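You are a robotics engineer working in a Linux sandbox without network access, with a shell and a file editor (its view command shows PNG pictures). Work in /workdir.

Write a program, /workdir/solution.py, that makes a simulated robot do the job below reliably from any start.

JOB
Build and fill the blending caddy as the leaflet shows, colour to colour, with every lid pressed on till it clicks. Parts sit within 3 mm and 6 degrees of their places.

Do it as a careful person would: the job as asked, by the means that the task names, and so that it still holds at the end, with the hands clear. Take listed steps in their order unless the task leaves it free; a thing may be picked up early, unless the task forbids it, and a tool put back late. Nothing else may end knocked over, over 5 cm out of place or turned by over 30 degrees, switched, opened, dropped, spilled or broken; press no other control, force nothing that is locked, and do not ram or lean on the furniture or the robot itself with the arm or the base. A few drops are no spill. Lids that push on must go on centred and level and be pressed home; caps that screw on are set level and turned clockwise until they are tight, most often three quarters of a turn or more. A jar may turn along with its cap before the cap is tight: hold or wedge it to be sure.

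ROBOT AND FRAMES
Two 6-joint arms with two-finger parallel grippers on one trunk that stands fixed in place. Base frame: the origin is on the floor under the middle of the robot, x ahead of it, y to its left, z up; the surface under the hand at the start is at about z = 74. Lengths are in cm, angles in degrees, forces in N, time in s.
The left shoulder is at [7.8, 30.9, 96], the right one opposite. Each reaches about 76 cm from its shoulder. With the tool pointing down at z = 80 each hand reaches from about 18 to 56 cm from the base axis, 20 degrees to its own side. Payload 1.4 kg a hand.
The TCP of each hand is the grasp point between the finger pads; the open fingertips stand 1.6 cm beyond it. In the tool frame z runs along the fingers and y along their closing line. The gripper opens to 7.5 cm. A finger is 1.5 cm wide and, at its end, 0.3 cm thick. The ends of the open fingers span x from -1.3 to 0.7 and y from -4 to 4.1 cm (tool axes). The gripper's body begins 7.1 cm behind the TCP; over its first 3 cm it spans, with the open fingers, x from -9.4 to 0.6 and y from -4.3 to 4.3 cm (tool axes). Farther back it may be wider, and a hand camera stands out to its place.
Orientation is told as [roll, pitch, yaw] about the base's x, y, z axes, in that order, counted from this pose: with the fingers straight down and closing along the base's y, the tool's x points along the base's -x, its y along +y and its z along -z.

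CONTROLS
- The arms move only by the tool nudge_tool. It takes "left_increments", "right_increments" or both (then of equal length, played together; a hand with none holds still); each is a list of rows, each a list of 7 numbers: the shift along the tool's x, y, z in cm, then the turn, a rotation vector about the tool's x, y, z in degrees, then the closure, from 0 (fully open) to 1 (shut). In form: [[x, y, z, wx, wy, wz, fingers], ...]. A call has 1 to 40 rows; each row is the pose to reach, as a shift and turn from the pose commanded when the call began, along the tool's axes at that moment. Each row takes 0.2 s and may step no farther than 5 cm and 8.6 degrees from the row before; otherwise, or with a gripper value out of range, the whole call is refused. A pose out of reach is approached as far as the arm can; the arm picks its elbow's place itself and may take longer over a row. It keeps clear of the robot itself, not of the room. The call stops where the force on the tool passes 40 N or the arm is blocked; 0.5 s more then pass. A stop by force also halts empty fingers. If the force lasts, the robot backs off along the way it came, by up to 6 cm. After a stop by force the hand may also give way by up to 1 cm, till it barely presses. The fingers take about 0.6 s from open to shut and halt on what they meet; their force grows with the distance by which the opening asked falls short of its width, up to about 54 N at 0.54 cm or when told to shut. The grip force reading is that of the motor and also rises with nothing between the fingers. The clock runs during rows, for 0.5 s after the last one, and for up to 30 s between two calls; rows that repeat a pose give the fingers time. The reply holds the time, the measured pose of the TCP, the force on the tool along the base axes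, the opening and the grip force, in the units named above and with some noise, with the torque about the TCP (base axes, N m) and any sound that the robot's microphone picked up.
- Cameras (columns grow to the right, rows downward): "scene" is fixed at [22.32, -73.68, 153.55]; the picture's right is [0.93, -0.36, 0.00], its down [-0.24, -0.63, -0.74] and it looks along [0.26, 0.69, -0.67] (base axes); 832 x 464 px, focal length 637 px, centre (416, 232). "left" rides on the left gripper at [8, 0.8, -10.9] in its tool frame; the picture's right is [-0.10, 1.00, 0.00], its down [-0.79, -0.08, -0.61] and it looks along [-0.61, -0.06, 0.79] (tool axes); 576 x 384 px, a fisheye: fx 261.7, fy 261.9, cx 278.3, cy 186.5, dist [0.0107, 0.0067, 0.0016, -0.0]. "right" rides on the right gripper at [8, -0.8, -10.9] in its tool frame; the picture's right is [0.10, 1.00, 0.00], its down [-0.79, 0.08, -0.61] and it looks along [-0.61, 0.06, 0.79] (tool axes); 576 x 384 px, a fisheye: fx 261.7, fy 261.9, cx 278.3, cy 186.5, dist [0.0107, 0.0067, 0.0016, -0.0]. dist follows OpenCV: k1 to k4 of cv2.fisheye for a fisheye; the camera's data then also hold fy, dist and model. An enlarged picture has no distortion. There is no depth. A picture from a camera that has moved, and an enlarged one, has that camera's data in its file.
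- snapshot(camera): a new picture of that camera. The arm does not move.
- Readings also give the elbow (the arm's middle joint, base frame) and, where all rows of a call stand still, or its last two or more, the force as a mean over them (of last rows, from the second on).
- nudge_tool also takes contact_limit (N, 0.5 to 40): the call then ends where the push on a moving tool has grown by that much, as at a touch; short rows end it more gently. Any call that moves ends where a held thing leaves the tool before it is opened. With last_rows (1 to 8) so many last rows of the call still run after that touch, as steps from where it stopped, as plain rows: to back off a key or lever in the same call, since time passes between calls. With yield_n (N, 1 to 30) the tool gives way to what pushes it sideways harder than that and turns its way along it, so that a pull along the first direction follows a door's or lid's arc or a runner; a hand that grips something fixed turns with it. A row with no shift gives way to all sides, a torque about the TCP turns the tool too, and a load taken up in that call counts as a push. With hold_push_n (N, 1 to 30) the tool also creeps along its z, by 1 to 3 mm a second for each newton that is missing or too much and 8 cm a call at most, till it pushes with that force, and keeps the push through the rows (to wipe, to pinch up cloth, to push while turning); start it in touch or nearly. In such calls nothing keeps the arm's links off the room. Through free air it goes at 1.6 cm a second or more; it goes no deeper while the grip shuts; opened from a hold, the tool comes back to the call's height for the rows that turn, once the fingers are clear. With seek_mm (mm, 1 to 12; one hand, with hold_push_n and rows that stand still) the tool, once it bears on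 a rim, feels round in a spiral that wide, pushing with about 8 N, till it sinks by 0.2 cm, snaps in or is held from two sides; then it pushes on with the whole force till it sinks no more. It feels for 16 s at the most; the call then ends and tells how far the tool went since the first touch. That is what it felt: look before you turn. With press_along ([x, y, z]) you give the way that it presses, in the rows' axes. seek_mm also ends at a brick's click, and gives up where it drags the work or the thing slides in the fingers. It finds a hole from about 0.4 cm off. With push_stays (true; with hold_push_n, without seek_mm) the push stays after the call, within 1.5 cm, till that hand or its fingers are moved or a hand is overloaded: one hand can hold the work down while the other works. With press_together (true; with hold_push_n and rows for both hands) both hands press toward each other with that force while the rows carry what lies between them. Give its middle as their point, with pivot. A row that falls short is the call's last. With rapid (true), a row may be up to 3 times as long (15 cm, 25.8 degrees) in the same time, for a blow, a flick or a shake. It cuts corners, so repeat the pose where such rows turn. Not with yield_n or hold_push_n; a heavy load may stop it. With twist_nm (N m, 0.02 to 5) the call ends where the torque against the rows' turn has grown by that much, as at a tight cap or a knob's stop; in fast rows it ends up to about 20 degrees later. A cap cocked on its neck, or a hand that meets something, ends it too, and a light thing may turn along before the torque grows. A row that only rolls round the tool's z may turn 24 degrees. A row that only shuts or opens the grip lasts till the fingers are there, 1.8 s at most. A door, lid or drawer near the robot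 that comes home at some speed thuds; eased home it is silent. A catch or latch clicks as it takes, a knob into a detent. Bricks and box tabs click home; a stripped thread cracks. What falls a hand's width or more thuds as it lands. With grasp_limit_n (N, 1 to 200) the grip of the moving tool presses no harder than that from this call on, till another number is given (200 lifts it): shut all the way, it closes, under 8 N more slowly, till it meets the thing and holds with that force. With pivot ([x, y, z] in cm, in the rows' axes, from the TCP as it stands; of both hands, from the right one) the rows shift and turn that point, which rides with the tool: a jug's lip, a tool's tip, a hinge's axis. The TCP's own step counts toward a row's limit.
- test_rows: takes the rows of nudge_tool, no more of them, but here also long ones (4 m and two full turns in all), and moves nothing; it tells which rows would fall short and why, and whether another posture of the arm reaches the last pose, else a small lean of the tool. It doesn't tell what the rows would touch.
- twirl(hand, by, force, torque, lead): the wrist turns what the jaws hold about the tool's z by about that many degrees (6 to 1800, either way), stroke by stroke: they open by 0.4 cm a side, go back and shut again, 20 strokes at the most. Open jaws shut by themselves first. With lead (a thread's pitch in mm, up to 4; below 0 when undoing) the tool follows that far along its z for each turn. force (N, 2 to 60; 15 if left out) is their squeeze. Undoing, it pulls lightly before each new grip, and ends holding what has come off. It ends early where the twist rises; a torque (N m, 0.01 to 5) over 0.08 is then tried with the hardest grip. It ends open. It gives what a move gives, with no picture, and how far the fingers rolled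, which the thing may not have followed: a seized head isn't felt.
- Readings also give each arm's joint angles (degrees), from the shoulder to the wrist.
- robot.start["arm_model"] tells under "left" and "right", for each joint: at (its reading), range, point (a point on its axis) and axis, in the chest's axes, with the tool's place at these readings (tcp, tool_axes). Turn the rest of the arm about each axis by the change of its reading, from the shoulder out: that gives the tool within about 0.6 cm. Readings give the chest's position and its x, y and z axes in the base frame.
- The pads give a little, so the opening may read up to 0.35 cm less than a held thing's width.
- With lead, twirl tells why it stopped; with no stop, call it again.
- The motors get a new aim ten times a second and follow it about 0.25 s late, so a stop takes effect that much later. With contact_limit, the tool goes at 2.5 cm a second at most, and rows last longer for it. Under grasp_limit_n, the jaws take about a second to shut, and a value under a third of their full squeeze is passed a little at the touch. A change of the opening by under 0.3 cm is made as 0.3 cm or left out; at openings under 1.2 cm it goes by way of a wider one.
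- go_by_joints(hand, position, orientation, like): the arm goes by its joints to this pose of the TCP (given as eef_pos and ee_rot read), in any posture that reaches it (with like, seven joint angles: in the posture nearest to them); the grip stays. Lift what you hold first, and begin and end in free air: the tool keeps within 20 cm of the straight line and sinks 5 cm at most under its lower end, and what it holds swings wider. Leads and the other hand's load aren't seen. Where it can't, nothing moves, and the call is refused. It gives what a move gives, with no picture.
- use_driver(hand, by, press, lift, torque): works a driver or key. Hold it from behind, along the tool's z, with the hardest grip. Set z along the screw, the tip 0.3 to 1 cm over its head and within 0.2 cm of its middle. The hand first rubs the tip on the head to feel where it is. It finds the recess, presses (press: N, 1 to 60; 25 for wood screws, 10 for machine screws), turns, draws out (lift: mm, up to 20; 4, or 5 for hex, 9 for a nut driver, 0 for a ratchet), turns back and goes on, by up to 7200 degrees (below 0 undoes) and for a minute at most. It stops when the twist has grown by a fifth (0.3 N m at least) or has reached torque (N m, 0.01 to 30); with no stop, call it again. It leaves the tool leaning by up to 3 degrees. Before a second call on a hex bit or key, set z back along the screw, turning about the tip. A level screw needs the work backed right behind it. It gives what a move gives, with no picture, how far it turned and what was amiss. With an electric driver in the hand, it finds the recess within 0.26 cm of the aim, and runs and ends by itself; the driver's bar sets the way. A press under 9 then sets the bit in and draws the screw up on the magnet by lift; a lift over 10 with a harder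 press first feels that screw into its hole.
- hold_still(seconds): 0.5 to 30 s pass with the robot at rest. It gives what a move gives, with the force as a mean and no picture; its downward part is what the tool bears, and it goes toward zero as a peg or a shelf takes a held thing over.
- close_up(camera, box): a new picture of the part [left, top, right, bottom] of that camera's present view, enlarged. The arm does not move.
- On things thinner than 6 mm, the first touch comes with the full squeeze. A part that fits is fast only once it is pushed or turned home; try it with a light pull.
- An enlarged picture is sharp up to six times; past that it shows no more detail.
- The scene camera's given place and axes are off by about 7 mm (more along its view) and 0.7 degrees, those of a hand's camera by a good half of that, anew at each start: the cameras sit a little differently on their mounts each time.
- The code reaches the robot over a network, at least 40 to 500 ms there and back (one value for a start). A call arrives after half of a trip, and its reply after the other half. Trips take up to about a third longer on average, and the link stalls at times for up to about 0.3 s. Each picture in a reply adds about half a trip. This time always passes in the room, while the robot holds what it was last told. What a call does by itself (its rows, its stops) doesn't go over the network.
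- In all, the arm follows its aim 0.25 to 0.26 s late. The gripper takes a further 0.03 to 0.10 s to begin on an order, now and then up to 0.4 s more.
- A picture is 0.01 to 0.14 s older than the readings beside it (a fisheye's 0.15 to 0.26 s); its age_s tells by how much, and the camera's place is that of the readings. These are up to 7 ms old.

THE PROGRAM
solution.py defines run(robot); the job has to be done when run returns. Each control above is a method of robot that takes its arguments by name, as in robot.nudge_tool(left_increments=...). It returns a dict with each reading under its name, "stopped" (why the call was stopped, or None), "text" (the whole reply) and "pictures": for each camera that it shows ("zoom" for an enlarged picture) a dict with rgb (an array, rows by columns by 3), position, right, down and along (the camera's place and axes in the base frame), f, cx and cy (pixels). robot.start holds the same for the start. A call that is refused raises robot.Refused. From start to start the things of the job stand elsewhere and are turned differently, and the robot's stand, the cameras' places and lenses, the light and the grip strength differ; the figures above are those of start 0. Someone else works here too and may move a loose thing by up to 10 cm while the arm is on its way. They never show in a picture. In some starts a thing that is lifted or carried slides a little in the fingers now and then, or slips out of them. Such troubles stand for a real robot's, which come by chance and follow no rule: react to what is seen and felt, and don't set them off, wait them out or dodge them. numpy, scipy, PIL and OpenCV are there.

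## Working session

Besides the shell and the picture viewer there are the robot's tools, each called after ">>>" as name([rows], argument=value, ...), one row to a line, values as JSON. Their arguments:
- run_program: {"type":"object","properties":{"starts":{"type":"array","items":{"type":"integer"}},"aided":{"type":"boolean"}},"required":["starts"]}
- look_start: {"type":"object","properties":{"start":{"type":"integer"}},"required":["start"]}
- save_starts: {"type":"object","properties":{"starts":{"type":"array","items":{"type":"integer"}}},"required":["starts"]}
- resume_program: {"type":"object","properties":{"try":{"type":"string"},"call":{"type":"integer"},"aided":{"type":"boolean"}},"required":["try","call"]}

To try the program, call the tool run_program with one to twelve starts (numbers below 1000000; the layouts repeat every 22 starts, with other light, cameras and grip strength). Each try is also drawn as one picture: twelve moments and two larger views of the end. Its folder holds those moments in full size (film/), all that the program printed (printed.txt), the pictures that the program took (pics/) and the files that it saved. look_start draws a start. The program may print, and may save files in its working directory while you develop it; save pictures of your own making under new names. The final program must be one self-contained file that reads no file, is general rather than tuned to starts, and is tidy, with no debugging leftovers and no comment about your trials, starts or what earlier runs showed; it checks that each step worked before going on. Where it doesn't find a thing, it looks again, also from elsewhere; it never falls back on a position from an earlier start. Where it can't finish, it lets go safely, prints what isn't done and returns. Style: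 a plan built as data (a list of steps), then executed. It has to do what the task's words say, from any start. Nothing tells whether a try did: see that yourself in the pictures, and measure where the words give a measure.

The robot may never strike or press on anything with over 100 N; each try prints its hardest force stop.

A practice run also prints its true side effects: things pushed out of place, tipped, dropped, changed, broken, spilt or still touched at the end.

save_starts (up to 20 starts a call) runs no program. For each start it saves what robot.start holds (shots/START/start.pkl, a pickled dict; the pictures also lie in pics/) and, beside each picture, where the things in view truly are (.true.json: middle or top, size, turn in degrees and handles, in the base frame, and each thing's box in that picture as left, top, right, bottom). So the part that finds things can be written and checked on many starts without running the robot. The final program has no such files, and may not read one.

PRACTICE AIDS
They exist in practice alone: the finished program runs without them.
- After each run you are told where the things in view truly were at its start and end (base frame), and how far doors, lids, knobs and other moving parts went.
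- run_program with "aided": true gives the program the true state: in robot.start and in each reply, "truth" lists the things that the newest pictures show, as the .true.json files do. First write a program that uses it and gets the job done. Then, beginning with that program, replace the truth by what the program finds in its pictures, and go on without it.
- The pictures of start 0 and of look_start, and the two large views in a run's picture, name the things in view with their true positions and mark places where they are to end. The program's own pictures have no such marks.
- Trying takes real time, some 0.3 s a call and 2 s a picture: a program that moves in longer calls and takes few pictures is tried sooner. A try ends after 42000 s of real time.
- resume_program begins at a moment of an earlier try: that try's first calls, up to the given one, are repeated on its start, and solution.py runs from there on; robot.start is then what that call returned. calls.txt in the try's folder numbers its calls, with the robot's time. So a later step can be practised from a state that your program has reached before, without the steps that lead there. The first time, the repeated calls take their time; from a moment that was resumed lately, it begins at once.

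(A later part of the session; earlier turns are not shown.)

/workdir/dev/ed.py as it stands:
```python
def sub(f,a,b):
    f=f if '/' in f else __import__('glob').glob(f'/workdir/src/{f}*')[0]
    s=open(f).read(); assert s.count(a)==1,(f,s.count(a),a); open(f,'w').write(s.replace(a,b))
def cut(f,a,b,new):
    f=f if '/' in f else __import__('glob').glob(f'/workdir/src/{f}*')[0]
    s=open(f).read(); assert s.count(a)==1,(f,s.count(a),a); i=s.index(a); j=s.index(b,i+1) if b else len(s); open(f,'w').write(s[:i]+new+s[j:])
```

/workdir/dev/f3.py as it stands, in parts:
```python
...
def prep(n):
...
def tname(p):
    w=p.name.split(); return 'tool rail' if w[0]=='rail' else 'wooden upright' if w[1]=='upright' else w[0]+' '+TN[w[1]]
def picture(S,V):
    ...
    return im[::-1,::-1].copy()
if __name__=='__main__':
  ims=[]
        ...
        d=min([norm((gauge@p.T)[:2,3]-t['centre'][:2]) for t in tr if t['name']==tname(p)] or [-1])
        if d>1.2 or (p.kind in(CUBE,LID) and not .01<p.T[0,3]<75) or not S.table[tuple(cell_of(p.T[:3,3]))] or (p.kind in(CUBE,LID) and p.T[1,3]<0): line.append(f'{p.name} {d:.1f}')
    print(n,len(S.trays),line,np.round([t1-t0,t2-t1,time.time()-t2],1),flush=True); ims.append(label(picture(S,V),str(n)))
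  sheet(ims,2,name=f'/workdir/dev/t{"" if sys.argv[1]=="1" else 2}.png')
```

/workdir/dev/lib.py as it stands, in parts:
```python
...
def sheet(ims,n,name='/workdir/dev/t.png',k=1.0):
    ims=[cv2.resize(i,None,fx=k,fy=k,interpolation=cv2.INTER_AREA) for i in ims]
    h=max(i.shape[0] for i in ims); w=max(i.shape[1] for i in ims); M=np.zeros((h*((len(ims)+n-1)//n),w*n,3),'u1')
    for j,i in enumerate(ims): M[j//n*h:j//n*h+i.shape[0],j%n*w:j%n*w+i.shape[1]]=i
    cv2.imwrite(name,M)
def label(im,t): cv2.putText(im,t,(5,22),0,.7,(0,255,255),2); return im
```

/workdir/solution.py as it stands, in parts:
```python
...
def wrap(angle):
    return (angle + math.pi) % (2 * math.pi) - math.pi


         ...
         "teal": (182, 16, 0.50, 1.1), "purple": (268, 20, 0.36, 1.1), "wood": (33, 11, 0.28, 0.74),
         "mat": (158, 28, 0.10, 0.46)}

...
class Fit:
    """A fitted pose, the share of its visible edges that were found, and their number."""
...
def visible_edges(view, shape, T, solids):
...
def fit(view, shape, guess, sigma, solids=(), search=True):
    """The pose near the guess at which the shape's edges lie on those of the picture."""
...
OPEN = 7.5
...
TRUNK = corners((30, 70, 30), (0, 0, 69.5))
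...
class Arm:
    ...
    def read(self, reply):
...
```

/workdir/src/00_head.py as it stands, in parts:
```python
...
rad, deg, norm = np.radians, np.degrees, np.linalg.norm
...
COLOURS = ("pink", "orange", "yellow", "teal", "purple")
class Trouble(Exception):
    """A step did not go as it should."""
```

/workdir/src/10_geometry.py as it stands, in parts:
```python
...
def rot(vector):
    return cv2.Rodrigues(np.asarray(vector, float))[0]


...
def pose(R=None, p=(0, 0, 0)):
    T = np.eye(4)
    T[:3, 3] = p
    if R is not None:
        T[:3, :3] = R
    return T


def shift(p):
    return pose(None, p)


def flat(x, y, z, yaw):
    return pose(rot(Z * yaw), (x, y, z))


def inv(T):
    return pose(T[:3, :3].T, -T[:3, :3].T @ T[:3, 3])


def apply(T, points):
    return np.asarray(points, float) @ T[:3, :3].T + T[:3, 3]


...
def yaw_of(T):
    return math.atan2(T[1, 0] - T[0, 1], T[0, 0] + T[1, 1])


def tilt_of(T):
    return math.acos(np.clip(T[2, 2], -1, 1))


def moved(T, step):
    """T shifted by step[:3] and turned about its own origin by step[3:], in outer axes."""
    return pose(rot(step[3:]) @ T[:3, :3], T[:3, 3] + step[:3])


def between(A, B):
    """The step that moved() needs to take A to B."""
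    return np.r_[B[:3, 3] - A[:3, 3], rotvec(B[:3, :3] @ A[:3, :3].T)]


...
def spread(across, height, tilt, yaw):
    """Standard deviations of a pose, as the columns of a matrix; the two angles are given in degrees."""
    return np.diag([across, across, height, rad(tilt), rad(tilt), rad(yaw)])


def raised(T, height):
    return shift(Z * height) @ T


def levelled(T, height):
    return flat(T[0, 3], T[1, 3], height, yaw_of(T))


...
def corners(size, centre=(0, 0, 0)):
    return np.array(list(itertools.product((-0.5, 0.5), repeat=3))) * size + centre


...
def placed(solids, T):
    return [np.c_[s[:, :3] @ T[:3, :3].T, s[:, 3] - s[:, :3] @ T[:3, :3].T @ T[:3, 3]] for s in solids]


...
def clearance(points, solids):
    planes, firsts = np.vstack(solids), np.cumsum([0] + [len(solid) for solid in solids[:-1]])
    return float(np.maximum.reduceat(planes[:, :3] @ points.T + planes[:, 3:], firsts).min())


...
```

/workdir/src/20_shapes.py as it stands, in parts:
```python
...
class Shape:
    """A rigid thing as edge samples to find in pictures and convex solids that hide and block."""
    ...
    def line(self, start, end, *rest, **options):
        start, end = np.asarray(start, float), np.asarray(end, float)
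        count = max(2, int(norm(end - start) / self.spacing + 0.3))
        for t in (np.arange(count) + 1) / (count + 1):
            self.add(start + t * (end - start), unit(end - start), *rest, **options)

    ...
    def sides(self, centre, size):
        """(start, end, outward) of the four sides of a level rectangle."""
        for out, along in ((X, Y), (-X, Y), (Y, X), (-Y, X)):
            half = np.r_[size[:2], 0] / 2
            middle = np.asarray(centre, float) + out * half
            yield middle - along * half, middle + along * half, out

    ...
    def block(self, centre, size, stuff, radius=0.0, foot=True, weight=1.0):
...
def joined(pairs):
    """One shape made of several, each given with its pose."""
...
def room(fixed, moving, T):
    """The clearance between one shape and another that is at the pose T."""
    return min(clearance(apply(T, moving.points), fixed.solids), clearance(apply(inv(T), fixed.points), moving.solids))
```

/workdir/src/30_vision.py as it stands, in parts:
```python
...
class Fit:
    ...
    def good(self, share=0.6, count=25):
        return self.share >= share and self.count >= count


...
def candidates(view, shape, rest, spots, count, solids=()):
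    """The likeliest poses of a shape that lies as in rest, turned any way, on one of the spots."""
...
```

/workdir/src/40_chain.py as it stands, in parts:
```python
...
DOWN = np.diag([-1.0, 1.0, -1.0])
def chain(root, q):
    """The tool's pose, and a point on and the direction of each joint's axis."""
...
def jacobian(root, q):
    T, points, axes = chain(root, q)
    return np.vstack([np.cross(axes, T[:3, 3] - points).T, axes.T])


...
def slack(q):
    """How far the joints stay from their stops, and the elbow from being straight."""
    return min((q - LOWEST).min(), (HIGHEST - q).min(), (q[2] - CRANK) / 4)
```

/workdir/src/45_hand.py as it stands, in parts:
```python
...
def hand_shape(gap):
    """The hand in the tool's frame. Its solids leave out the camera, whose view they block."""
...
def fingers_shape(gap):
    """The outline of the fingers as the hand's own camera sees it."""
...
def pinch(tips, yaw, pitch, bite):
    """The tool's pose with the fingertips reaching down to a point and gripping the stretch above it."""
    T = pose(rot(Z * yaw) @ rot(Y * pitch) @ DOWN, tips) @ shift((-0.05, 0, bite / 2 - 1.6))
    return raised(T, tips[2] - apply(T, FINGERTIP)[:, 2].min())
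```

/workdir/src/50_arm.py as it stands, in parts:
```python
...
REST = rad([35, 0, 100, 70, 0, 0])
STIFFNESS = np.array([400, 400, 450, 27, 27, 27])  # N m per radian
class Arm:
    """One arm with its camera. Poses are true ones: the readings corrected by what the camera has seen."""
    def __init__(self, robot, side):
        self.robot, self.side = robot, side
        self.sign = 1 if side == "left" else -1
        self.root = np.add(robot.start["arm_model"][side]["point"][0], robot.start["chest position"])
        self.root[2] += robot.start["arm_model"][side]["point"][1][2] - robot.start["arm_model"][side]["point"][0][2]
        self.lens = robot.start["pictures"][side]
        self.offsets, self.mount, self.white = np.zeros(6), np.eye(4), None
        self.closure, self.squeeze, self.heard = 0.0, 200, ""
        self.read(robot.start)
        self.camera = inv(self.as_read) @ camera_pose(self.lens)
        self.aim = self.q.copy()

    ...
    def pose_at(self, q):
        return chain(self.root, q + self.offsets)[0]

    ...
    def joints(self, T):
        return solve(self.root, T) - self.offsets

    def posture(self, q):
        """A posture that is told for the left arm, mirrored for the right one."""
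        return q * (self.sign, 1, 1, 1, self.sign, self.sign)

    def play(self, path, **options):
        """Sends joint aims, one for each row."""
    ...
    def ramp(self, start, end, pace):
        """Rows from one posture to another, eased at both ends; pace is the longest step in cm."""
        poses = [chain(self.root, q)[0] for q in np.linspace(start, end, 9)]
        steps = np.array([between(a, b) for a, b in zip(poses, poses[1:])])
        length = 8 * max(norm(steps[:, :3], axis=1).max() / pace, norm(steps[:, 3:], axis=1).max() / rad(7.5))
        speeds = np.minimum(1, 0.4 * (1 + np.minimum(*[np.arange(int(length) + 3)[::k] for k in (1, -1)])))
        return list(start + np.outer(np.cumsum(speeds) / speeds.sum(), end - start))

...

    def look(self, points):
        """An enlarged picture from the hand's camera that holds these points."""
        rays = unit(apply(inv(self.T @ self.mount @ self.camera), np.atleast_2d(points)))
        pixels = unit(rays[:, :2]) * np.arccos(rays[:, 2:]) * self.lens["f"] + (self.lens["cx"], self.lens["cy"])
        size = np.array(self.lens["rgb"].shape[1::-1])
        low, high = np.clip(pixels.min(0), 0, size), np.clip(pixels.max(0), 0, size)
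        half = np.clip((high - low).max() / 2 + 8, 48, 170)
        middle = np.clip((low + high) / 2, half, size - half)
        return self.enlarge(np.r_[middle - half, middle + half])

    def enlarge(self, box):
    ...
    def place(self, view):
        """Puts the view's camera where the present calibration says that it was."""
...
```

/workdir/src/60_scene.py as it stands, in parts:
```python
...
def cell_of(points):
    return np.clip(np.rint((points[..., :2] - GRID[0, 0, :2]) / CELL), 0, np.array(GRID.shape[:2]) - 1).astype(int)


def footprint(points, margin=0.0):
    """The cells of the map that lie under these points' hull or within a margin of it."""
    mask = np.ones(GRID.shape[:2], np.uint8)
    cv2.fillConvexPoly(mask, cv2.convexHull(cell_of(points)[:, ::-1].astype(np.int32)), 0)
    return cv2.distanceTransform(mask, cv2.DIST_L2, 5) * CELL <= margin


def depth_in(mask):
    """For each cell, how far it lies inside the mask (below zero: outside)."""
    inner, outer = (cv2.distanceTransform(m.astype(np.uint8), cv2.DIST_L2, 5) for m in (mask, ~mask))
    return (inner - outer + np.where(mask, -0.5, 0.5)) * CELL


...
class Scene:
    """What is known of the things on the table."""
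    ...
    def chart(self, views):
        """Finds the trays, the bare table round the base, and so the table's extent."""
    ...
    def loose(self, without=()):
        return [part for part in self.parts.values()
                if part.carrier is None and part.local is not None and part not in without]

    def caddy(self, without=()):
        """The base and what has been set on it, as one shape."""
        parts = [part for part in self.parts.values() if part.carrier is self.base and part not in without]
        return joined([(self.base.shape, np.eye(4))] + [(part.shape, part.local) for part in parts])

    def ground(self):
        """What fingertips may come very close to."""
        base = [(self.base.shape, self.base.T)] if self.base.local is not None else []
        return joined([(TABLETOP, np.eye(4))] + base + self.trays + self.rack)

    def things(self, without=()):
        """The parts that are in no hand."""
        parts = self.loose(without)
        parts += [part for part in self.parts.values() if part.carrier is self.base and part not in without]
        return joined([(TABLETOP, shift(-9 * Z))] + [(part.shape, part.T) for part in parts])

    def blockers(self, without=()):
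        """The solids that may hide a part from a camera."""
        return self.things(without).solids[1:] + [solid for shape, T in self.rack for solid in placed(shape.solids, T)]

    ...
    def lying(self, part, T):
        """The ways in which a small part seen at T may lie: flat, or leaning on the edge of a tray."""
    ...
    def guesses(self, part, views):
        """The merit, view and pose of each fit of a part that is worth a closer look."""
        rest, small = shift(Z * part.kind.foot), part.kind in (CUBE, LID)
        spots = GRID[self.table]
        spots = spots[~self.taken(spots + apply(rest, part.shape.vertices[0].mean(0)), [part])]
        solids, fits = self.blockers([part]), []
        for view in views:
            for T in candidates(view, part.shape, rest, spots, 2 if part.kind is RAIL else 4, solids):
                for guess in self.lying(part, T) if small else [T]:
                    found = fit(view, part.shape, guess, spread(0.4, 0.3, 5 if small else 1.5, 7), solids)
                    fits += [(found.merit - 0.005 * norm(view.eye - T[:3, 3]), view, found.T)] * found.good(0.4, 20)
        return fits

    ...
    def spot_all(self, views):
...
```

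```bash
cd /workdir/dev; python - <<'E'
from ed import *
sub('60','''                    fits += [(found.merit - 0.005 * norm(view.eye - T[:3, 3]), view, found.T)] * found.good(0.4, 20)
''','''                    if found.good(0.4, 20):
                        fits.append((found.merit - 0.005 * norm(view.eye - T[:3, 3]), view, found.T))
''')
sub('50','''    def look(self, points):''','''    def glide(self, T, pace=0.8, rest=3, lead=1.0, **options):
        """A straight move, which keeps this much of the lead that the aim has over the joints."""
        start, step, ahead = self.T, between(self.T, T), self.aim - self.q
        count = int(max(norm(step[:3]) / pace, norm(step[3:]) / rad(4), abs(1 - lead) * norm(ahead) / rad(4))) + 1
        path = [self.joints(moved(start, step * t)) + ahead * (1 + (lead - 1) * t)
                for t in np.arange(1, count + 1) / count]
        self.play(path + path[-1:] * rest, **options)

    def settle(self, T, point, tolerance, tries=4):
        """Works off what friction leaves, until a point of the tool is that close to where T has it."""
        for _ in range(tries):
            step = between(self.T @ shift(point), T @ shift(point))
            if norm(step * (1, 1, 0.5, 3, 3, 3)) < tolerance:
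                break
            self.play([self.aim + 0.8 * (self.joints(T) - self.q)] * 3)

    def open_to(self, gap):
        self.closure = float(np.clip(1 - gap / OPEN, 0, 1))
        self.play([self.aim] * 4)

    def grip(self, width, squeeze):
        self.closure = 1.0
        self.play([self.aim] * 7, grasp_limit_n=squeeze)
        if not -0.4 < self.gap - width < 0.3:
            raise Trouble(f"the fingers stopped at {self.gap:.1f} cm instead of {width:.1f}")

    def lead_for(self, force):
        """The lead of the aim over the joints that makes the fingertips exert this force."""
        lever = 1.6 * self.T[:3, 2]
        wrench = np.r_[force, np.cross(lever, force)]
        return jacobian(self.root, self.q).T @ wrench / 100 / STIFFNESS

    def look(self, points):''')
sub('50','self.closure, self.squeeze, self.heard = 0.0, 200, ""','self.closure, self.heard = 0.0, ""')
E
cat > ../src/70_planner.py <<'E'
# ---------------------------------------------------------------- planning

@dataclass
class Grip:
    """A way to take a thing: the tool's pose in the thing's frame, and the gap before and after closing."""
    arm: Arm
    G: np.ndarray
    width: float
    opening: float
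    cost: float


def turns_of(kind):
    return [pose(rot(Z * 2 * math.pi * k / kind.turns)) for k in range(kind.turns)]


def backed(T, part_T, distance):
    """The tool's pose drawn back along a part's own vertical."""
    return shift(part_T[:3, 2] * distance) @ T


class Planner:
    """Judges poses and paths of a hand among the things that are there."""

    def __init__(self, scene, without=()):
        self.scene, self.ground, self.things = scene, scene.ground(), scene.things(without)

    @staticmethod
    def reaches(arm, q, gap):
        tool = chain(arm.root, q)[0]
        return slack(q) > rad(3) and clearance(apply(tool, hand_shape(gap).points), TRUNK) > 0.3

    def strain(self, arm, T, gap, lift):
        """How awkward it is to stand at T with this opening and to rise from there."""
        postures = [arm.joints(T), arm.joints(raised(T, lift))]
        if not all(self.reaches(arm, q, gap) for q in postures):
            return math.inf
        hand = hand_shape(gap)
        clear = min(room(self.ground, hand, T) + 0.4, room(self.things, hand, T) + 0.3)
        if clear < 0.3:
            return math.inf
        return (0.4 * (rad(12) / min(map(slack, postures))) ** 2 + (0.45 / clear) ** 3
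                + 0.2 * postures[0][5] ** 2 + (tilt_of(T @ pose(DOWN)) / rad(25)) ** 2)

    def grips(self, arm, part):
        """For each way to hold a part, the easiest way to take it so."""
        lift = 3.5 + HANDLE * (part.kind is BLENDER)
        for (yaw, width, tips, bite), pitch in itertools.product(part.kind.pinches, rad(np.arange(-60, 61, 5))):
            best = Grip(arm, None, width, 0, math.inf)
            for turn, higher in itertools.product(turns_of(part.kind), (0, 0.25)):
                G = turn @ pinch(Z * (tips + higher), yaw, pitch, bite - higher)
                for spare in (1.4, 0.9, 0.6) if 4 * higher < best.cost else ():
                    cost = self.strain(arm, part.T @ G, round(width + spare, 1), lift) + 0.4 / spare + 4 * higher
                    if cost < best.cost:
                        best = Grip(arm, G, width, width + spare, cost)
            if best.G is not None:
                yield best

    def setting(self, arm, part, G, width):
        """The easiest way round in which a part held by G goes to its seat, and what it costs."""
        seats = [part.seat @ turn for turn in turns_of(part.kind)]
        lift = 0.25 * (part.kind is CUBE)
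        costs = [self.strain(arm, raised(self.scene.base.T @ seat, lift) @ G, round(width + 0.5, 1), part.kind.entry + 2)
                 for seat in seats]
        return min(costs), seats[int(np.argmin(costs))]

    def best_grip(self, arms, part):
        options = [(grip.cost + self.setting(arm, part, grip.G, grip.width)[0], grip)
                   for arm in arms for grip in self.grips(arm, part)]
        cost, grip = min(options, key=lambda option: option[0], default=(math.inf, None))
        if cost == math.inf:
            raise Trouble(f"there is no way to take the {part.name} to its place")
        return grip

    def way(self, arm, goal, load=None):
        """The postures of the lowest clear way to a goal posture."""
        gap = round(max(arm.gap, OPEN * (1 - arm.closure)), 1)
        moving = joined([(hand_shape(gap), np.eye(4))] + ([(load.shape, load.local)] if load else []))
        fixed = joined([(self.ground, np.eye(4)), (self.things, np.eye(4))])

        def over(q, height):
            T, out = arm.pose_at(q), rot(Z * q[0]) @ X
            tries = (arm.joints(shift(out * k + Z * max(0, height - T[2, 3])) @ T) for k in sorted(range(-12, 9), key=abs))
            return next((p for p in tries if self.reaches(arm, p, gap)), q)

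        def clear(q):
            return room(fixed, moving, arm.pose_at(q)) if self.reaches(arm, q, gap) else -1

        ends = [room(fixed, moving, arm.pose_at(q)) for q in (arm.q, goal)]
        lowest = min(arm.T[2, 3], arm.pose_at(goal)[2, 3])
        for rise, roundabout in itertools.product((0, 1.5, 3, 5, 7.5, 10, 13, 17, 22), (0, 1)):
            way = [arm.q, over(arm.q, lowest + rise), over(goal, lowest + rise), goal]
            if roundabout:
                middle = arm.pose_at((way[1] + way[2]) / 2)
                way.insert(2, over(arm.joints(shift((5, 0, 0)) @ middle), lowest + rise))
            samples = [q for a, b in zip(way, way[1:]) for q in arm.ramp(a, b, 1.5) if norm(b - a) > 1e-3]
            needs = [min(1.5, *[0.8 * end + 0.4 * norm(between(arm.pose_at(q), arm.pose_at(p))[:2]) - 0.1
                                for end, p in zip(ends, (arm.q, goal))]) for q in samples]
            if all(clear(q) > need for q, need in zip(samples, needs)):
                return [b for a, b in zip(way, way[1:]) if norm(b - a) > 1e-3] or [goal]
        raise Trouble("there is no clear way for the arm")


def way_for_base(scene, roots):
    """Poses along which to slide the base over the bare table until each arm reaches its share with ease."""
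    free = scene.bare & (GRID[..., 0] > 20)
    for part in scene.loose():
        free &= ~footprint(apply(part.T, part.shape.points), 0.5)
    depth = depth_in(free)
    rim = np.vstack([np.linspace(a, b, 14) for a, b, _ in Shape().sides((0, 0, 0), np.array((25.2, 13)))])
    shares = (np.array([(x, POCKET_ROW, 0) for x in (-2 * PITCH, 2 * PITCH)]),
              np.array([(x, SLOT_ROW, 0) for x in (-SLOT_X, SLOT_X)]))
    start = np.r_[scene.base.T[:2, 3], yaw_of(scene.base.T)]

    def lay(points, places):
        c, s = np.cos(places[..., 2:]), np.sin(places[..., 2:])
        return np.stack([places[..., :1] + c * points[:, 0] - s * points[:, 1],
                         places[..., 1:2] + s * points[:, 0] + c * points[:, 1]], -1)

    def along(moves, count):
        t = np.linspace(0, 1, count + 1)[1:, None]
        return start + np.concatenate([moves[:, None, :3] * t, moves[:, None, :3] + moves[:, None, 3:] * t], 1)

    def cost(moves):
        places = along(moves, 8)
        cells = cell_of(lay(rim, places))
        squeezed = np.maximum(0, np.linspace(0.2, 2, 16) - depth[cells[..., 0], cells[..., 1]].min(2))
        total = 30 * (squeezed ** 2).sum(1) + 0.5 * norm(moves.reshape(-1, 2, 3) * (1, 1, 25), axis=2).sum(1)
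        for points, root in zip(shares, roots):
            points = lay(points, places[:, -1])
            total += (np.maximum(0, norm(points - root[:2], axis=2) - 45) ** 2).sum(1)
            total += (np.maximum(0, 28 - points[..., 0]) ** 2).sum(1)
        return total

    random, sigma = np.random.default_rng(0), np.array([8, 4, 0.15] * 2)
    moves = np.vstack([np.zeros(6), random.normal((-6, 0, 0) * 2, sigma, (2500, 6))])
    for size in (0.4, 0.2, 0.1, 0.05):
        best = moves[np.argsort(cost(moves))[:20]]
        moves = np.vstack([best, np.repeat(best, 40, 0) + size * sigma * random.normal(size=(800, 6))])
    if cost(np.zeros((1, 6)))[0] < 1.3 * cost(best[:1])[0] + 40:
        return []
    return [flat(x, y, BASE_TOP, yaw) for x, y, yaw in along(best[:1], 6)[0]]


E
cat > ../src/80_builder.py <<'E'
# ---------------------------------------------------------------- doing the job

LOOKOUTS = rad([[25, 8, 84, 85, 0, 0], [10, 28, 65, 75, 0, 0], [-16, 28, 65, 75, 0, 0], [-42, 28, 65, 75, 0, 0],
                [-32, 10, 84, 83, 0, 0]])
WIDE_BOX, FINGER_BOX = (110, 0, 446, 260), (180, 90, 376, 286)


class Lost(Trouble):
    """A thing is not where it was last seen."""

    def __init__(self, part):
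        super().__init__(f"the {part.name} is not where it was")
        self.part = part


def in_jaws(tool, T, slide, swing):
    """The spread of a held part's pose: it may slide between the fingers and swing about their closing line."""
    R, lever = tool[:3, :3], T[:3, 3] - apply(tool, Z)
    axes = np.block([[R, np.cross(R.T, lever).T], [np.zeros((3, 3)), R]])
    return axes * (slide, 0.08, slide, rad(1), rad(swing), rad(1))


class Builder:
    """The steps of the job."""

    def __init__(self, robot):
        self.arms = [Arm(robot, side) for side in ("left", "right")]
        self.scene = Scene()
        self.base = self.scene.base

    def load(self, arm):
        return next((part for part in self.scene.parts.values() if part.carrier is arm), None)

    def park(self, arm):
        if norm(arm.aim - arm.posture(REST)) > 0.1:
            arm.swing(Planner(self.scene).way(arm, arm.posture(REST), self.load(arm)))

    def travel(self, arm, q):
        self.park(self.arms[arm is self.arms[0]])
        load = self.load(arm)
        arm.swing(Planner(self.scene).way(arm, q, load), pace=2.5 if load else 3.5, rest=3)

    # ------------------------------------------------------------ looking

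    def find_fingers(self, arm):
        """Measures how the camera sits on the hand."""
        view = arm.enlarge(FINGER_BOX)
        view.T, view.eye, view.covers = view.held_at, view.held_at[:3, 3], []
        return fit(view, fingers_shape(view.gap), np.eye(4), spread(0.4, 0.4, 0.25, 0.25))

    def find_base(self, view):
        spots, solids = GRID.reshape(-1, 3), self.scene.blockers()
        fits = [fit(view, self.base.shape, T, spread(0.8, 1.5, 3, 4), solids)
                for T in candidates(view, self.base.shape, shift(Z * BASE_TOP), spots, 2)]
        return max(fits, key=lambda found: found.count, default=Fit(None))

    def calibrate(self, views):
        """Finds the offsets of the joints that make all views agree on one level base."""
        records = []
        for arm, view in views:
            found = self.find_base(arm.place(view))
            if found.good(0.75, 150):
                doubt = 4 * np.linalg.inv(found.information + 1e-6 * np.eye(6)) + spread(0.1, 0.1, 0.25, 0.25) ** 2
                records.append((arm, view, inv(view.T) @ found.T, np.linalg.cholesky(np.linalg.inv(doubt)).T))
                self.base.put(found.T)
        if len({arm.side for arm, *_ in records}) < 2:
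            raise Trouble("the base was not seen from both hands")

        def misses(x):
            self.arms[0].offsets, self.arms[1].offsets = x[:6], x[6:12]
            self.base.put(flat(x[12], x[13], BASE_TOP, x[14]))
            return np.concatenate([x[:12] / rad(2)] + [
                weight @ between(arm.pose_at(view.q) @ arm.mount @ view.held_at @ seen, self.base.T)
                for arm, view, seen, weight in records])

        first = np.r_[np.zeros(12), self.base.T[:2, 3], yaw_of(self.base.T)]
        misses(least_squares(misses, first, loss="soft_l1", f_scale=2).x)

    def survey(self):
        views = []
        for arm in self.arms:
            arm.swing([arm.posture(REST)])
        for arm in self.arms:
            fingers = []
            for q in LOOKOUTS:
                arm.swing([arm.posture(q)], rest=3)
                views.append((arm, arm.enlarge(WIDE_BOX)))
                fingers += [self.find_fingers(arm)] if q[0] < 0 else []
            best = max(fingers, key=lambda found: found.share)
            if not best.good():
                raise Trouble(f"the {arm.side} hand's fingers are not seen clearly")
            arm.mount = inv(best.T)
            arm.swing([arm.posture(REST)])
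        self.calibrate(views)
        views = [arm.place(view) for arm, view in views]
        self.scene.chart(views)
        self.scene.spot_all(views)

    def see_caddy(self, view, first, without=()):
        """Fits the caddy to a view: the first from this side, or one that follows it."""
        guess = levelled(self.base.T, BASE_TOP) if first else self.base.T
        sigma = spread(0.6, 0.4, 1, 1.5) if first else spread(0.15, 0.15, 0.4, 0.4)
        held = [solid for part in map(self.load, self.arms) if part for solid in placed(part.shape.solids, part.T)]
        found = fit(view, self.scene.caddy(without), guess, sigma, held)
        if not found.good(0.6, 40):
            raise Lost(self.base)
        self.base.put(found.T)

    def see_held(self, view, part, solids=()):
        tool = part.carrier.T
        for slide, swing in ((0.15, 2), (0.5, 12)):
            found = fit(view, part.shape, part.T, in_jaws(tool, part.T, slide, swing), solids)
            if found.good(0.7, 20):
                return part.put(found.T, part.carrier)
        raise Trouble(f"the {part.name} is not seen in the hand")

    def see_loose(self, view, part):
        """Fits a loose part to a near view; says whether it is there."""
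        small, solids = part.kind in (CUBE, LID), self.scene.blockers([part])
        sigma = spread(0.5, 0.3, 4 if small else 1.2, 2 if part.kind is RAIL else 6)
        best = fit(view, part.shape, part.T, sigma, solids)
        if not best.good(0.85):
            near = GRID[norm(GRID[..., :2] - part.T[:2, 3], axis=2) < 3]
            for T in [part.T] + candidates(view, part.shape, shift(Z * part.kind.foot), near, 1, solids):
                for guess in self.scene.lying(part, T) if small else [T]:
                    best = max(best, fit(view, part.shape, guess, 1.5 * sigma, solids), key=lambda found: found.merit)
        if best.good():
            best = fit(view, part.shape, best.T, 0.5 * sigma, solids, search=False)
            part.put(best.T)
        return best.good()

    # ------------------------------------------------------------ the base

    def draw_base(self):
        for _ in range(4):
            way = way_for_base(self.scene, [arm.root for arm in self.arms])
            if not way:
                return
            self.drag(way)

    def drag(self, way):
        """Pinches the base in two of its pockets, takes some of its weight and slides it along."""
        planner, options = Planner(self.scene), []
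        for arm, x, yaw, pitch in itertools.product(self.arms, (-PITCH, 0, PITCH), (1, -1), range(-30, 31, 10)):
            G = pinch(np.array((x, POCKET_ROW, -0.5)), yaw * math.pi / 2, rad(pitch), 0.5)
            strains = [planner.strain(arm, raised(T @ G, 1), 7.0, 2) for T in [self.base.T] + way[1::2]]
            count = int(np.isfinite(np.cumsum(strains)).sum())
            if count > 1:
                options.append((np.mean(strains[:count]) + abs(x) - 5 * count, arm, G, 2 * count - 2))
        if not options:
            raise Trouble("no hand reaches the base")
        _, arm, G, count = min(options, key=lambda option: option[0])
        arm.open_to(7.0)
        self.travel(arm, arm.joints(raised(self.base.T @ G, 3)))
        self.see_caddy(arm.look(apply(self.base.T, self.base.shape.points)), True)
        arm.glide(raised(self.base.T @ G, 0.9))
        arm.settle(raised(self.base.T @ G, 0.9), Z, 0.15)
        arm.glide(self.base.T @ G, 0.4)
        arm.settle(self.base.T @ G, Z, 0.1, 1)
        arm.grip(2 * PITCH - 3.43, 54)
        start = arm.T
        hold = inv(levelled(self.base.T, BASE_TOP)) @ start
        try:
            for T in [levelled(self.base.T, BASE_TOP)] * 2 + way[:count] + way[count - 1:count]:
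                arm.glide(raised(T @ hold, 0.35), 0.5, 1)
            arm.glide(raised(arm.T, -0.3), lead=0)
        finally:
            self.base.put(levelled(arm.T @ inv(hold), BASE_TOP))
            arm.open_to(6.2)
            arm.glide(raised(arm.T, 3.5), lead=0)
        self.see_caddy(arm.look(apply(self.base.T, self.base.shape.points)), True)

    # ------------------------------------------------------------ the parts

    def pick(self, part):
        scene, kind = self.scene, part.kind
        hover = part.shape.points[:, 2].max() - kind.pinches[0][2] + 1.2
        for _ in range(3):
            grip = Planner(scene, [part]).best_grip(self.arms, part)
            arm = grip.arm
            arm.open_to(grip.opening)
            self.travel(arm, arm.joints(backed(part.T @ grip.G, part.T, hover)))
            before = part.T
            view = arm.look(apply(part.T, corners(np.ptp(part.shape.points, axis=0) + 4, part.shape.points.mean(0))))
            if not self.see_loose(view, part):
                raise Lost(part)
            part.put(min((part.T @ turn for turn in turns_of(kind)), key=lambda T: norm(between(T, before)[3:])))
            if norm(between(before, part.T) * (1, 1, 1, 8, 8, 8)) < 1.5:
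                break
        T = part.T @ grip.G
        arm.glide(backed(T, part.T, hover - 0.7))
        arm.settle(backed(T, part.T, hover - 0.7), Z, 0.12)
        arm.glide(T, 0.5, contact_limit=10)
        arm.settle(T, Z, 0.07, 2)
        arm.grip(grip.width, kind.squeeze)
        part.local, part.carrier = inv(grip.G), arm
        arm.glide(backed(arm.T, part.T, 1.6 + HANDLE * (kind is BLENDER)), 0.6)
        self.see_held(arm.look(apply(part.T, part.shape.points)), part, scene.blockers())

    def line_up(self, part, seat, first):
        """Measures the held part and its place in one picture."""
        arm, goal = part.carrier, self.base.T @ seat
        around = apply(goal, corners((7, 7, 0), Z * part.kind.entry))
        view = arm.look(np.vstack([apply(part.T, part.shape.points), around]))
        self.see_held(view, part, placed(self.scene.caddy().solids, self.base.T))
        self.see_caddy(view, first)

    def insert(self, part):
        arm, kind = part.carrier, part.kind
        cost, seat = Planner(self.scene).setting(arm, part, inv(part.local), arm.gap)
        if cost == math.inf:
            raise Trouble(f"the {part.name} cannot be set in as it is held")

        def above(height):
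            return raised(self.base.T @ seat, height) @ inv(part.local)

        self.travel(arm, arm.joints(above(kind.entry + 1.8)))
        self.line_up(part, seat, True)
        arm.glide(above(kind.entry + 0.45))
        arm.settle(above(kind.entry + 0.45), part.local[:3, 3], 0.1)
        self.line_up(part, seat, False)
        for attempt in range(8):
            arm.glide(above(kind.entry + 0.2), lead=1 if attempt == 0 else 0)
            arm.settle(above(kind.entry + 0.2), part.local[:3, 3], 0.04, 5)
            height = self.lower(part, above)
            self.line_up(part, seat, False)
            if height < 0.55 * kind.entry:
                break
        else:
            raise Trouble(f"the {part.name} does not go in")
        part.put(self.base.T @ seat, self.base)
        arm.open_to(arm.gap + 0.7)
        arm.glide(raised(arm.T, 3.2), lead=0)
        self.inspect(arm, part)

    def lower(self, part, above):
        """Lowers a held part until something bears it; gives the height above its seat at which that is."""
        arm, rest = part.carrier, part.carrier.force[2]
        for _ in range(20):
            height = between(above(0), arm.T)[2]
            if arm.force[2] - rest > 4.5:
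                break
            step = 0.2 if height > part.kind.entry - 0.4 else np.clip(0.5 * height, 0.2, 0.8)
            arm.glide(above(height - step), 0.4, 3)
        return height

    def inspect(self, arm, part):
        """Measures how a part sits on the caddy."""
        view = arm.look(apply(part.T, corners(np.ptp(part.shape.points, axis=0) + 7, part.shape.points.mean(0))))
        self.see_caddy(view, False)
        solids = placed(self.scene.caddy([part]).solids, self.base.T)
        found = fit(view, part.shape, part.T, spread(0.12, 0.25, 3, 2), solids)
        miss = between(part.T, found.T)
        return found, miss

    def press(self, part):
        """Presses a lid on with the shut fingers until it clicks."""
        planner = Planner(self.scene, [part])
        options = []
        for arm, yaw, pitch in itertools.product(self.arms, range(0, 360, 30), range(0, 31, 10)):
            G = pinch(Z * 1.1, rad(yaw), rad(pitch), 0)
            options.append((planner.strain(arm, raised(part.T @ G, 0.7), 0.0, 2) + 0.5 * norm(arm.joints(part.T @ G) - arm.q), arm, G))
        _, arm, G = min(options, key=lambda option: option[0])
        arm.open_to(0)
        self.travel(arm, arm.joints(raised(part.T @ G, 2.5)))
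        self.inspect(arm, part)
        arm.glide(raised(part.T @ G, 0.7))
        arm.settle(raised(part.T @ G, 0.7), 1.6 * Z, 0.08)
        rest, arm.heard = arm.force[2], ""
        for _ in range(8):
            if arm.force[2] - rest > 3:
                break
            arm.glide(raised(part.T @ G, between(part.T @ G, arm.T)[2] - 0.2))
        for _ in range(6):
            if "click" in arm.heard or arm.force[2] - rest > 30:
                break
            arm.play([arm.aim + arm.lead_for(-Z * 6) * t for t in (0.5, 1, 1, 1, 1)])
        arm.glide(raised(arm.T, 2.5), lead=0)
        self.inspect(arm, part)

    def fit_in(self, name):
        part = self.scene.parts[name]
        self.pick(part)
        self.insert(part)
        if part.kind is LID:
            self.press(part)


E
cat > ../src/90_plan.py <<'E'
# ---------------------------------------------------------------- the plan

@dataclass(frozen=True)
class Step:
    words: str
    action: object
    arguments: tuple = ()


PLAN = [
    Step("find the parts", Builder.survey),
    Step("draw the base within reach", Builder.draw_base),
    *[Step(f"set the {colour} ink cube in its pocket", Builder.fit_in, (f"{colour} cube",)) for colour in COLOURS],
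    *[Step(f"press the {colour} lid on", Builder.fit_in, (f"{colour} lid",)) for colour in COLOURS],
    *[Step(f"stand the {nth} upright in its slot", Builder.fit_in, (f"{nth} upright",)) for nth in ("first", "second")],
    Step("lay the rail on the uprights", Builder.fit_in, ("rail",)),
    *[Step(f"hang the {colour} blender in the rail", Builder.fit_in, (f"{colour} blender",)) for colour in COLOURS],
]


def run(robot):
    builder = Builder(robot)
    for done, step in enumerate(PLAN):
        try:
            step.action(builder, *step.arguments)
        except Trouble as trouble:
            print(f"Stopped: {trouble}. Not done: " + "; ".join(left.words for left in PLAN[done:]))
            break
E
cat > f6.py <<'E'
from f3 import *
if __name__=='__main__':
  ims=[]
  for n in map(int,sys.argv[1:]):
    A,V,S,tr,gauge=prep(n); S.chart(V); S.spot_all(V); arms=list(A.values()); line=[]
    for p in S.parts.values():
        if p.local is None: line.append(p.name+' NONE'); continue
        d=min([norm((gauge@p.T)[:2,3]-t['centre'][:2]) for t in tr if t['name']==tname(p)] or [-1])
        if d>1.2 or (p.kind in(CUBE,LID) and p.T[1,3]<0): line.append(f'{p.name} {d:.1f}')
    t0=time.time(); way=way_for_base(S,[a.root for a in arms]); im=picture(S,V)[::-1,::-1].copy()
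    for T in way[5::6]:
        P=(apply(T,S.base.shape.points)[:,:2]-GRID[0,0,:2])/CELL*3+1; cv2.polylines(im,[cv2.convexHull(P[:,::-1].astype('i4'))],True,(255,0,255),1)
    ims.append(label(im[::-1,::-1].copy(),str(n)))
    if way: S.base.put(way[-1])
    print(n,line,'base',S.base.T[:2,3],round(time.time()-t0,1)); out=[]; t0=time.time()
    for st in PLAN[2:]:
        p=S.parts[st.arguments[0]]
        if p.local is None: continue
        try:
            pl=Planner(S,[p]); g=pl.best_grip(arms,p); c,seat=pl.setting(g.arm,p,g.G,g.width)
            out.append(f'{g.arm.side[0]}{deg(tilt_of(g.G@pose(DOWN)))*np.sign(g.G[2,0]):.0f}/{g.cost:.0f}+{c:.0f}')
        except Trouble as e: out.append(f'NO({p.name} {p.T[:2,3].round()} {deg(tilt_of(p.T)):.0f})'); seat=p.seat
        p.put(S.base.T@seat,S.base)
    print('   ',' '.join(out),round(time.time()-t0,1),flush=True)
  sheet(ims,2,name=f'/workdir/dev/t{"" if sys.argv[1]=="1" else 2}.png')
E
export OMP_NUM_THREADS=1 OPENBLAS_NUM_THREADS=1; (python f6.py 1 2 3 4 6 7 > a.txt 2>&1 &  python f6.py 8 9 10 11 12 13 > b.txt 2>&1; wait); cat a.txt b.txt;  python -c "
import cv2,numpy as np
a=cv2.imread('t.png');b=cv2.imread('t2.png');cv2.imwrite('t.png',cv2.resize(np.vstack([a,b]),None,fx=.7,fy=.7,interpolation=cv2.INTER_AREA))"
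```

```text
1 [] base [38.637 10.279] 0.5
    l-5/1+1 l-5/1+1 l-25/3+2 l0/1+1 l0/1+1 l-15/1+1 l-15/2+1 l-5/2+1 l-25/3+1 l-5/2+0 r-25/1+2 r-15/1+1 r5/1+1 r-25/2+2 r-35/3+2 r-20/2+1 r-30/3+2 r-25/3+1 25.7
2 [] base [39.573  5.39 ] 0.4
    l15/1+2 l-10/1+1 l-10/1+1 l-5/1+1 l0/1+1 l-15/2+1 l-5/1+1 l-5/2+1 l-20/2+1 l-35/2+3 r-15/1+1 r-10/1+0 r0/1+1 r-20/2+1 r-30/3+2 r-20/2+1 r-30/3+2 r-25/2+1 24.1
3 [] base [40.314  3.908] 0.4
    l-15/1+1 l-10/1+1 l-15/2+1 l-5/1+1 l-20/2+1 l15/1+2 l-10/1+1 l-5/2+1 l-25/2+1 l-15/2+1 r-10/1+1 r-10/1+1 r0/1+1 r-15/1+1 r-25/2+1 r-15/1+1 r-20/2+1 r-20/2+1 30.9
4 [] base [32.876 -3.467] 0.4
    l-5/1+1 l0/1+1 l0/1+1 l-5/1+1 l0/1+1 l-5/2+1 l5/1+1 l-5/2+1 l-15/2+1 l-15/2+1 r-10/1+1 r-5/1+0 r0/1+0 r-25/2+1 r-25/2+1 r-30/2+2 r-25/2+1 r-25/2+1 23.0
6 [] base [28.679  9.882] 0.4
    l-5/1+1 l0/1+1 l0/1+1 l-40/3+3 l0/1+1 l-5/2+1 l10/1+1 l5/2+0 l-5/1+1 l-15/2+1 r-30/2+2 r0/1+0 r-10/1+1 r-30/2+2 r-20/2+2 r-15/1+1 r-15/2+1 r-15/1+1 30.0
7 ['second upright 6.6'] base [30.787  1.043] 0.4
    l-20/1+1 l0/1+1 l-5/1+1 l0/1+1 l5/0+1 l5/2+1 l0/2+1 l5/2+0 l-5/2+1 l-5/2+1 r-15/1+1 r-5/1+0 r0/1+0 r-15/1+1 r-20/2+1 r-10/1+1 r-15/1+1 r-15/1+1 27.3
8 [] base [35.822 -4.918] 0.4
    l-10/1+1 l10/1+1 l-5/1+1 l0/0+1 l0/1+1 l-5/1+1 l5/3+1 l-5/1+1 l-5/1+1 l0/2+1 r0/0+1 r0/0+0 r0/1+0 r-10/1+1 r-10/1+1 r-5/1+1 r-5/1+0 r-5/1+0 38.0
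9 [] base [38.397 -1.857] 0.4
    l-10/1+1 l-5/1+1 l-40/2+3 l-5/1+1 l0/1+1 l-15/2+1 l-40/2+3 l0/1+1 l5/1+1 l-10/2+1 r-15/1+1 r-5/1+0 r0/1+0 r-20/2+1 r-25/2+1 r-20/2+1 r-20/2+1 r-20/2+1 28.8
10 [] base [29.363  1.304] 0.4
    l-5/1+1 l-5/1+1 l-10/1+1 l-5/1+1 l0/1+1 l-10/2+1 l5/1+1 l10/1+1 l-10/1+1 l-5/1+1 r-15/1+1 r0/0+0 r0/1+0 r-15/1+1 r-15/1+1 r-10/1+1 r-10/1+1 r-10/1+1 34.4
11 [] base [30.719  7.625] 0.4
    l0/1+1 l0/1+1 l-10/1+1 l-5/1+1 l-5/1+1 l5/1+1 l0/1+1 l0/2+0 l5/1+1 l-5/1+1 r-25/2+3 r0/0+0 r-10/1+1 r-25/2+2 r-20/2+2 r-15/1+1 r-15/2+1 r-15/1+1 26.3
12 [] base [35.965 -7.723] 0.4
    l-10/1+1 l-5/1+1 l-10/1+1 l5/1+1 l-5/1+1 l-10/2+1 l-5/1+1 l5/1+1 l-5/1+1 l-10/2+1 r0/1+1 r0/0+0 r0/1+0 r-15/1+1 r-15/1+1 r-10/1+1 r-15/1+1 r-10/1+1 30.6
13 ['pink cube 1.8'] base [35.266  4.555] 0.4
    l0/2+0 l20/1+1 l0/1+1 l10/1+1 l-10/1+1 l5/1+1 l-15/1+1 l15/1+1 l-5/1+1 l-5/1+1 r-5/0+0 l-20/2+1 r-10/1+1 r-10/1+1 r-15/1+1 r-15/1+1 r-20/1+2 r-25/2+2 43.5
```

View /workdir/dev/t.png

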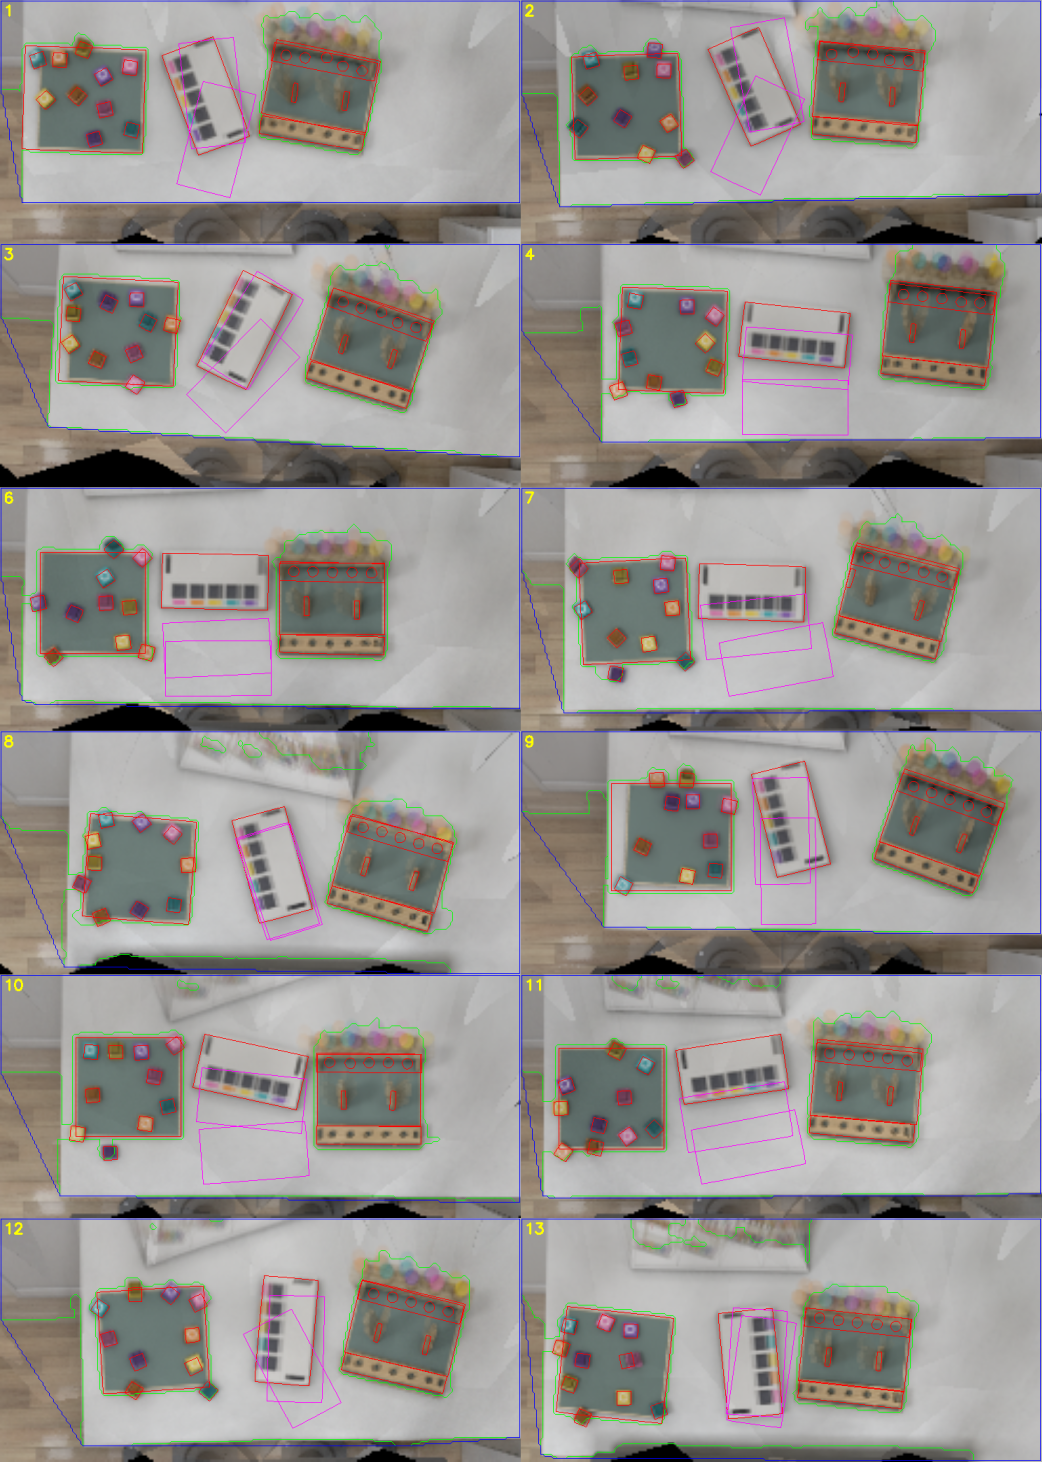

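```bash
cd /workdir/dev; python - <<'E'
from ed import *
sub('30','"mat": (158, 28, 0.10, 0.46)','"mat": (158, 16, 0.10, 0.46)')
sub('70','''        for points, root in zip(shares, roots):''','''        total += 20 * np.maximum(0, deg(np.abs(wrap(places[:, -1, 2] - heading))) - 20)
        for points, root in zip(shares, roots):''')
sub('70','def way_for_base(scene, roots):','def way_for_base(scene, roots, heading):')
sub('70','''    """Poses along which to slide the base over the bare table until each arm reaches its share with ease."""''','''    """Poses along which to slide the base, keeping about its heading, until each arm reaches its share with ease."""''')
sub('80','''        for _ in range(4):
            way = way_for_base(self.scene, [arm.root for arm in self.arms])''','''        heading = yaw_of(self.base.T)
        for _ in range(4):
            way = way_for_base(self.scene, [arm.root for arm in self.arms], heading)''')
E
sed -i 's/\[a.root for a in arms\])/[a.root for a in arms],yaw_of(S.base.T))/' f6.py
cat > hook.py <<'E'

# ================= development hook =================
import pickle, time, os, traceback
np.set_printoptions(precision=2,suppress=True,linewidth=200)
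class D: n=0; fits=[]; truth=None; B=None; t0=time.time(); views=[]; keep=True
def mm(s): return '[%s|%s]'%(' '.join('%.1f'%(10*x) for x in s[:3]),' '.join('%.1f'%deg(x) for x in s[3:]))
_fit=fit
def fit(view,shape,guess,sigma,solids=(),search=True):
    f=_fit(view,shape,guess,sigma,solids,search); view.last=(shape,f,solids); return f
def _draw(view):
    im=np.clip(255*(np.maximum(view.image,0)/max(0.5,np.percentile(view.image,99)))**0.75,0,255).astype('u1')[:,:,::-1].copy()
    for shape,f,solids in view.shown:
        idx,P,px,*_=visible_edges(view,shape,f.T,solids); hit=dict(zip(f.debug[0],f.debug[4])) if hasattr(f,'debug') else {}
        for i,p in zip(idx,px): cv2.circle(im,(int(p[0]*8),int(p[1]*8)),8,(0,255,0) if hit.get(i,0)>0.5 else (0,0,255),-1,cv2.LINE_AA,3)
    cv2.imwrite('v%03d.jpg'%view.n,im,[1,88])
_enl=Arm.enlarge
def enlarge(self,box):
    rb=self.robot; box_=box
    class R:
        def close_up(s,**k):
            r=rb.close_up(**k); D.truth=r.get('truth'); D.pic=r['pictures']['zoom']; return r
    self.robot=R()
    try: v=_enl(self,box)
    finally: self.robot=rb
    D.n+=1; v.n=D.n; v.shown=[]; v.side=self.side
    if D.keep:
        p=dict(D.pic); p['rgb']=cv2.imencode('.jpg',p['rgb'],[1,97])[1]
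        pickle.dump(dict(pic=p,side=self.side,white=self.white,T=v.T,tool=self.T,q=v.q,gap=v.gap,truth=D.truth,state=_state()),open('v%03d.pkl'%D.n,'wb'))
    return v
def _state():
    B=D.B; return dict(base=B.base.local,parts={k:(p.local,getattr(p.carrier,'side',None) or (p.carrier and 'base')) for k,p in B.scene.parts.items()},
        trays=[(s.vertices,T) for s,T in B.scene.trays],rack=[(s.vertices,T) for s,T in B.scene.rack],arms={a.side:(a.offsets,a.mount,a.root) for a in B.arms})
Arm.enlarge=enlarge
def _see(name):
    old=getattr(Builder,name)
    def new(self,view,*a,**k):
        p=self.base if name=='see_caddy' else a[0]; T0=p.T
        try: return old(self,view,*a,**k)
        finally:
            if hasattr(view,'last'):
                view.shown.append(view.last); _draw(view); f=view.last[1]; s=between(T0,f.T)
                if name=='see_held' and p.carrier is not None: R=p.carrier.T[:3,:3]; s=np.r_[R.T@s[:3],R.T@s[3:]]
                print(f'    v{view.n} {name[4:]} {f.share:.2f}/{f.count:.0f} {mm(s)}')
    setattr(Builder,name,new)
for _n in('see_caddy','see_held','see_loose'): _see(_n)
def true_rel(part):
    if not D.truth: return ''
    w=part.name.split(); nm='tool rail' if w[0]=='rail' else 'wooden upright' if w[1]=='upright' else w[0]+' '+{'cube':'ink cube','lid':'lid','blender':'mini blender'}[w[1]]
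    b=[t for t in D.truth if t['name']=='caddy base']; c=[t for t in D.truth if t['name']==nm]
    if not b or not c: return ''
    B=flat(*b[0]['centre'][:2],76,rad(b[0]['yaw'])); o=[]
    for t in c: o.append((apply(inv(B),t['centre'])-part.seat[:3,3]-Z*t['size'][2]/2,t))
    d,t=min(o,key=lambda e:norm(e[0])); return f" TRUE {10*d} yaw {(t['yaw']-b[0]['yaw']+45)%90-45:.0f} tilt {t['tilt']}"
_lu=Builder.line_up
def line_up(self,part,seat,first):
    _lu(self,part,seat,first); print('   line',mm(between(seat,inv(self.base.T)@part.T)),true_rel(part))
Builder.line_up=line_up
_ins=Builder.inspect
def inspect(self,arm,part):
    r=_ins(self,arm,part); print('   inspect',f'{r[0].share:.2f}/{r[0].count:.0f}',mm(r[1]),true_rel(part)); return r
Builder.inspect=inspect
_play=Arm.play
def play(self,path,**o):
    try: _play(self,path,**o)
    except Trouble as e: print('   !play',e); raise
    finally:
        extra=[l for l in self.reply['text'].split('\n') if 'sound' in l or 'click' in l or 'thud' in l]
        if extra: print('   heard',extra)
        if D.verbose and D.verbose(): print('      .',len(path),self.T[:3,3],'lead',deg(self.aim-self.q).round(1),'F',self.force.round(1),'gap',self.gap)
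Arm.play=play
def _in(*names):
    import sys; f=sys._getframe()
    while f:
        if f.f_code.co_name in names: return True
        f=f.f_back
D.verbose=None
def _step(name):
    old=getattr(Builder,name)
    def new(self,*a,**k):
        D.B=self; print(f'{name} {getattr(a[0],"name","") if a else ""} t={max(x.reply["t"] for x in self.arms):.0f} real={time.time()-D.t0:.0f}',flush=True); return old(self,*a,**k)
    setattr(Builder,name,new)
for _n in('survey','drag','pick','insert','press'): _step(_n)
_bg=Planner.best_grip
def best_grip(self,*a,**k):
    g=_bg(self,*a,**k); print(f'   grip {g.arm.side} pitch {-deg(tilt_of(g.G@pose(DOWN)))*np.sign(g.G[2,0]):.0f} width {g.width} open {g.opening:.1f} cost {g.cost:.1f} at',a[1].T[:3,3],'tilt %.0f'%deg(tilt_of(a[1].T))); return g
Planner.best_grip=best_grip
E
cat > mk.sh <<'E'
#!/bin/bash
# mk.sh [extra python line(s)]
cd /workdir; cat src/*.py dev/hook.py > solution.py; echo "$1" >> solution.py; python -c "
import ast;ast.parse(open('solution.py').read())" && python -m pyflakes solution.py 2>/dev/null | grep -v "redefinition\|imported but"; true
E
chmod +x mk.sh; ./mk.sh "D.verbose=lambda:_in('drag','lower','press') and not _in('travel')
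PLAN=[PLAN[k] for k in (0,1,2,7,12)]"
```

```text
(no output)
```

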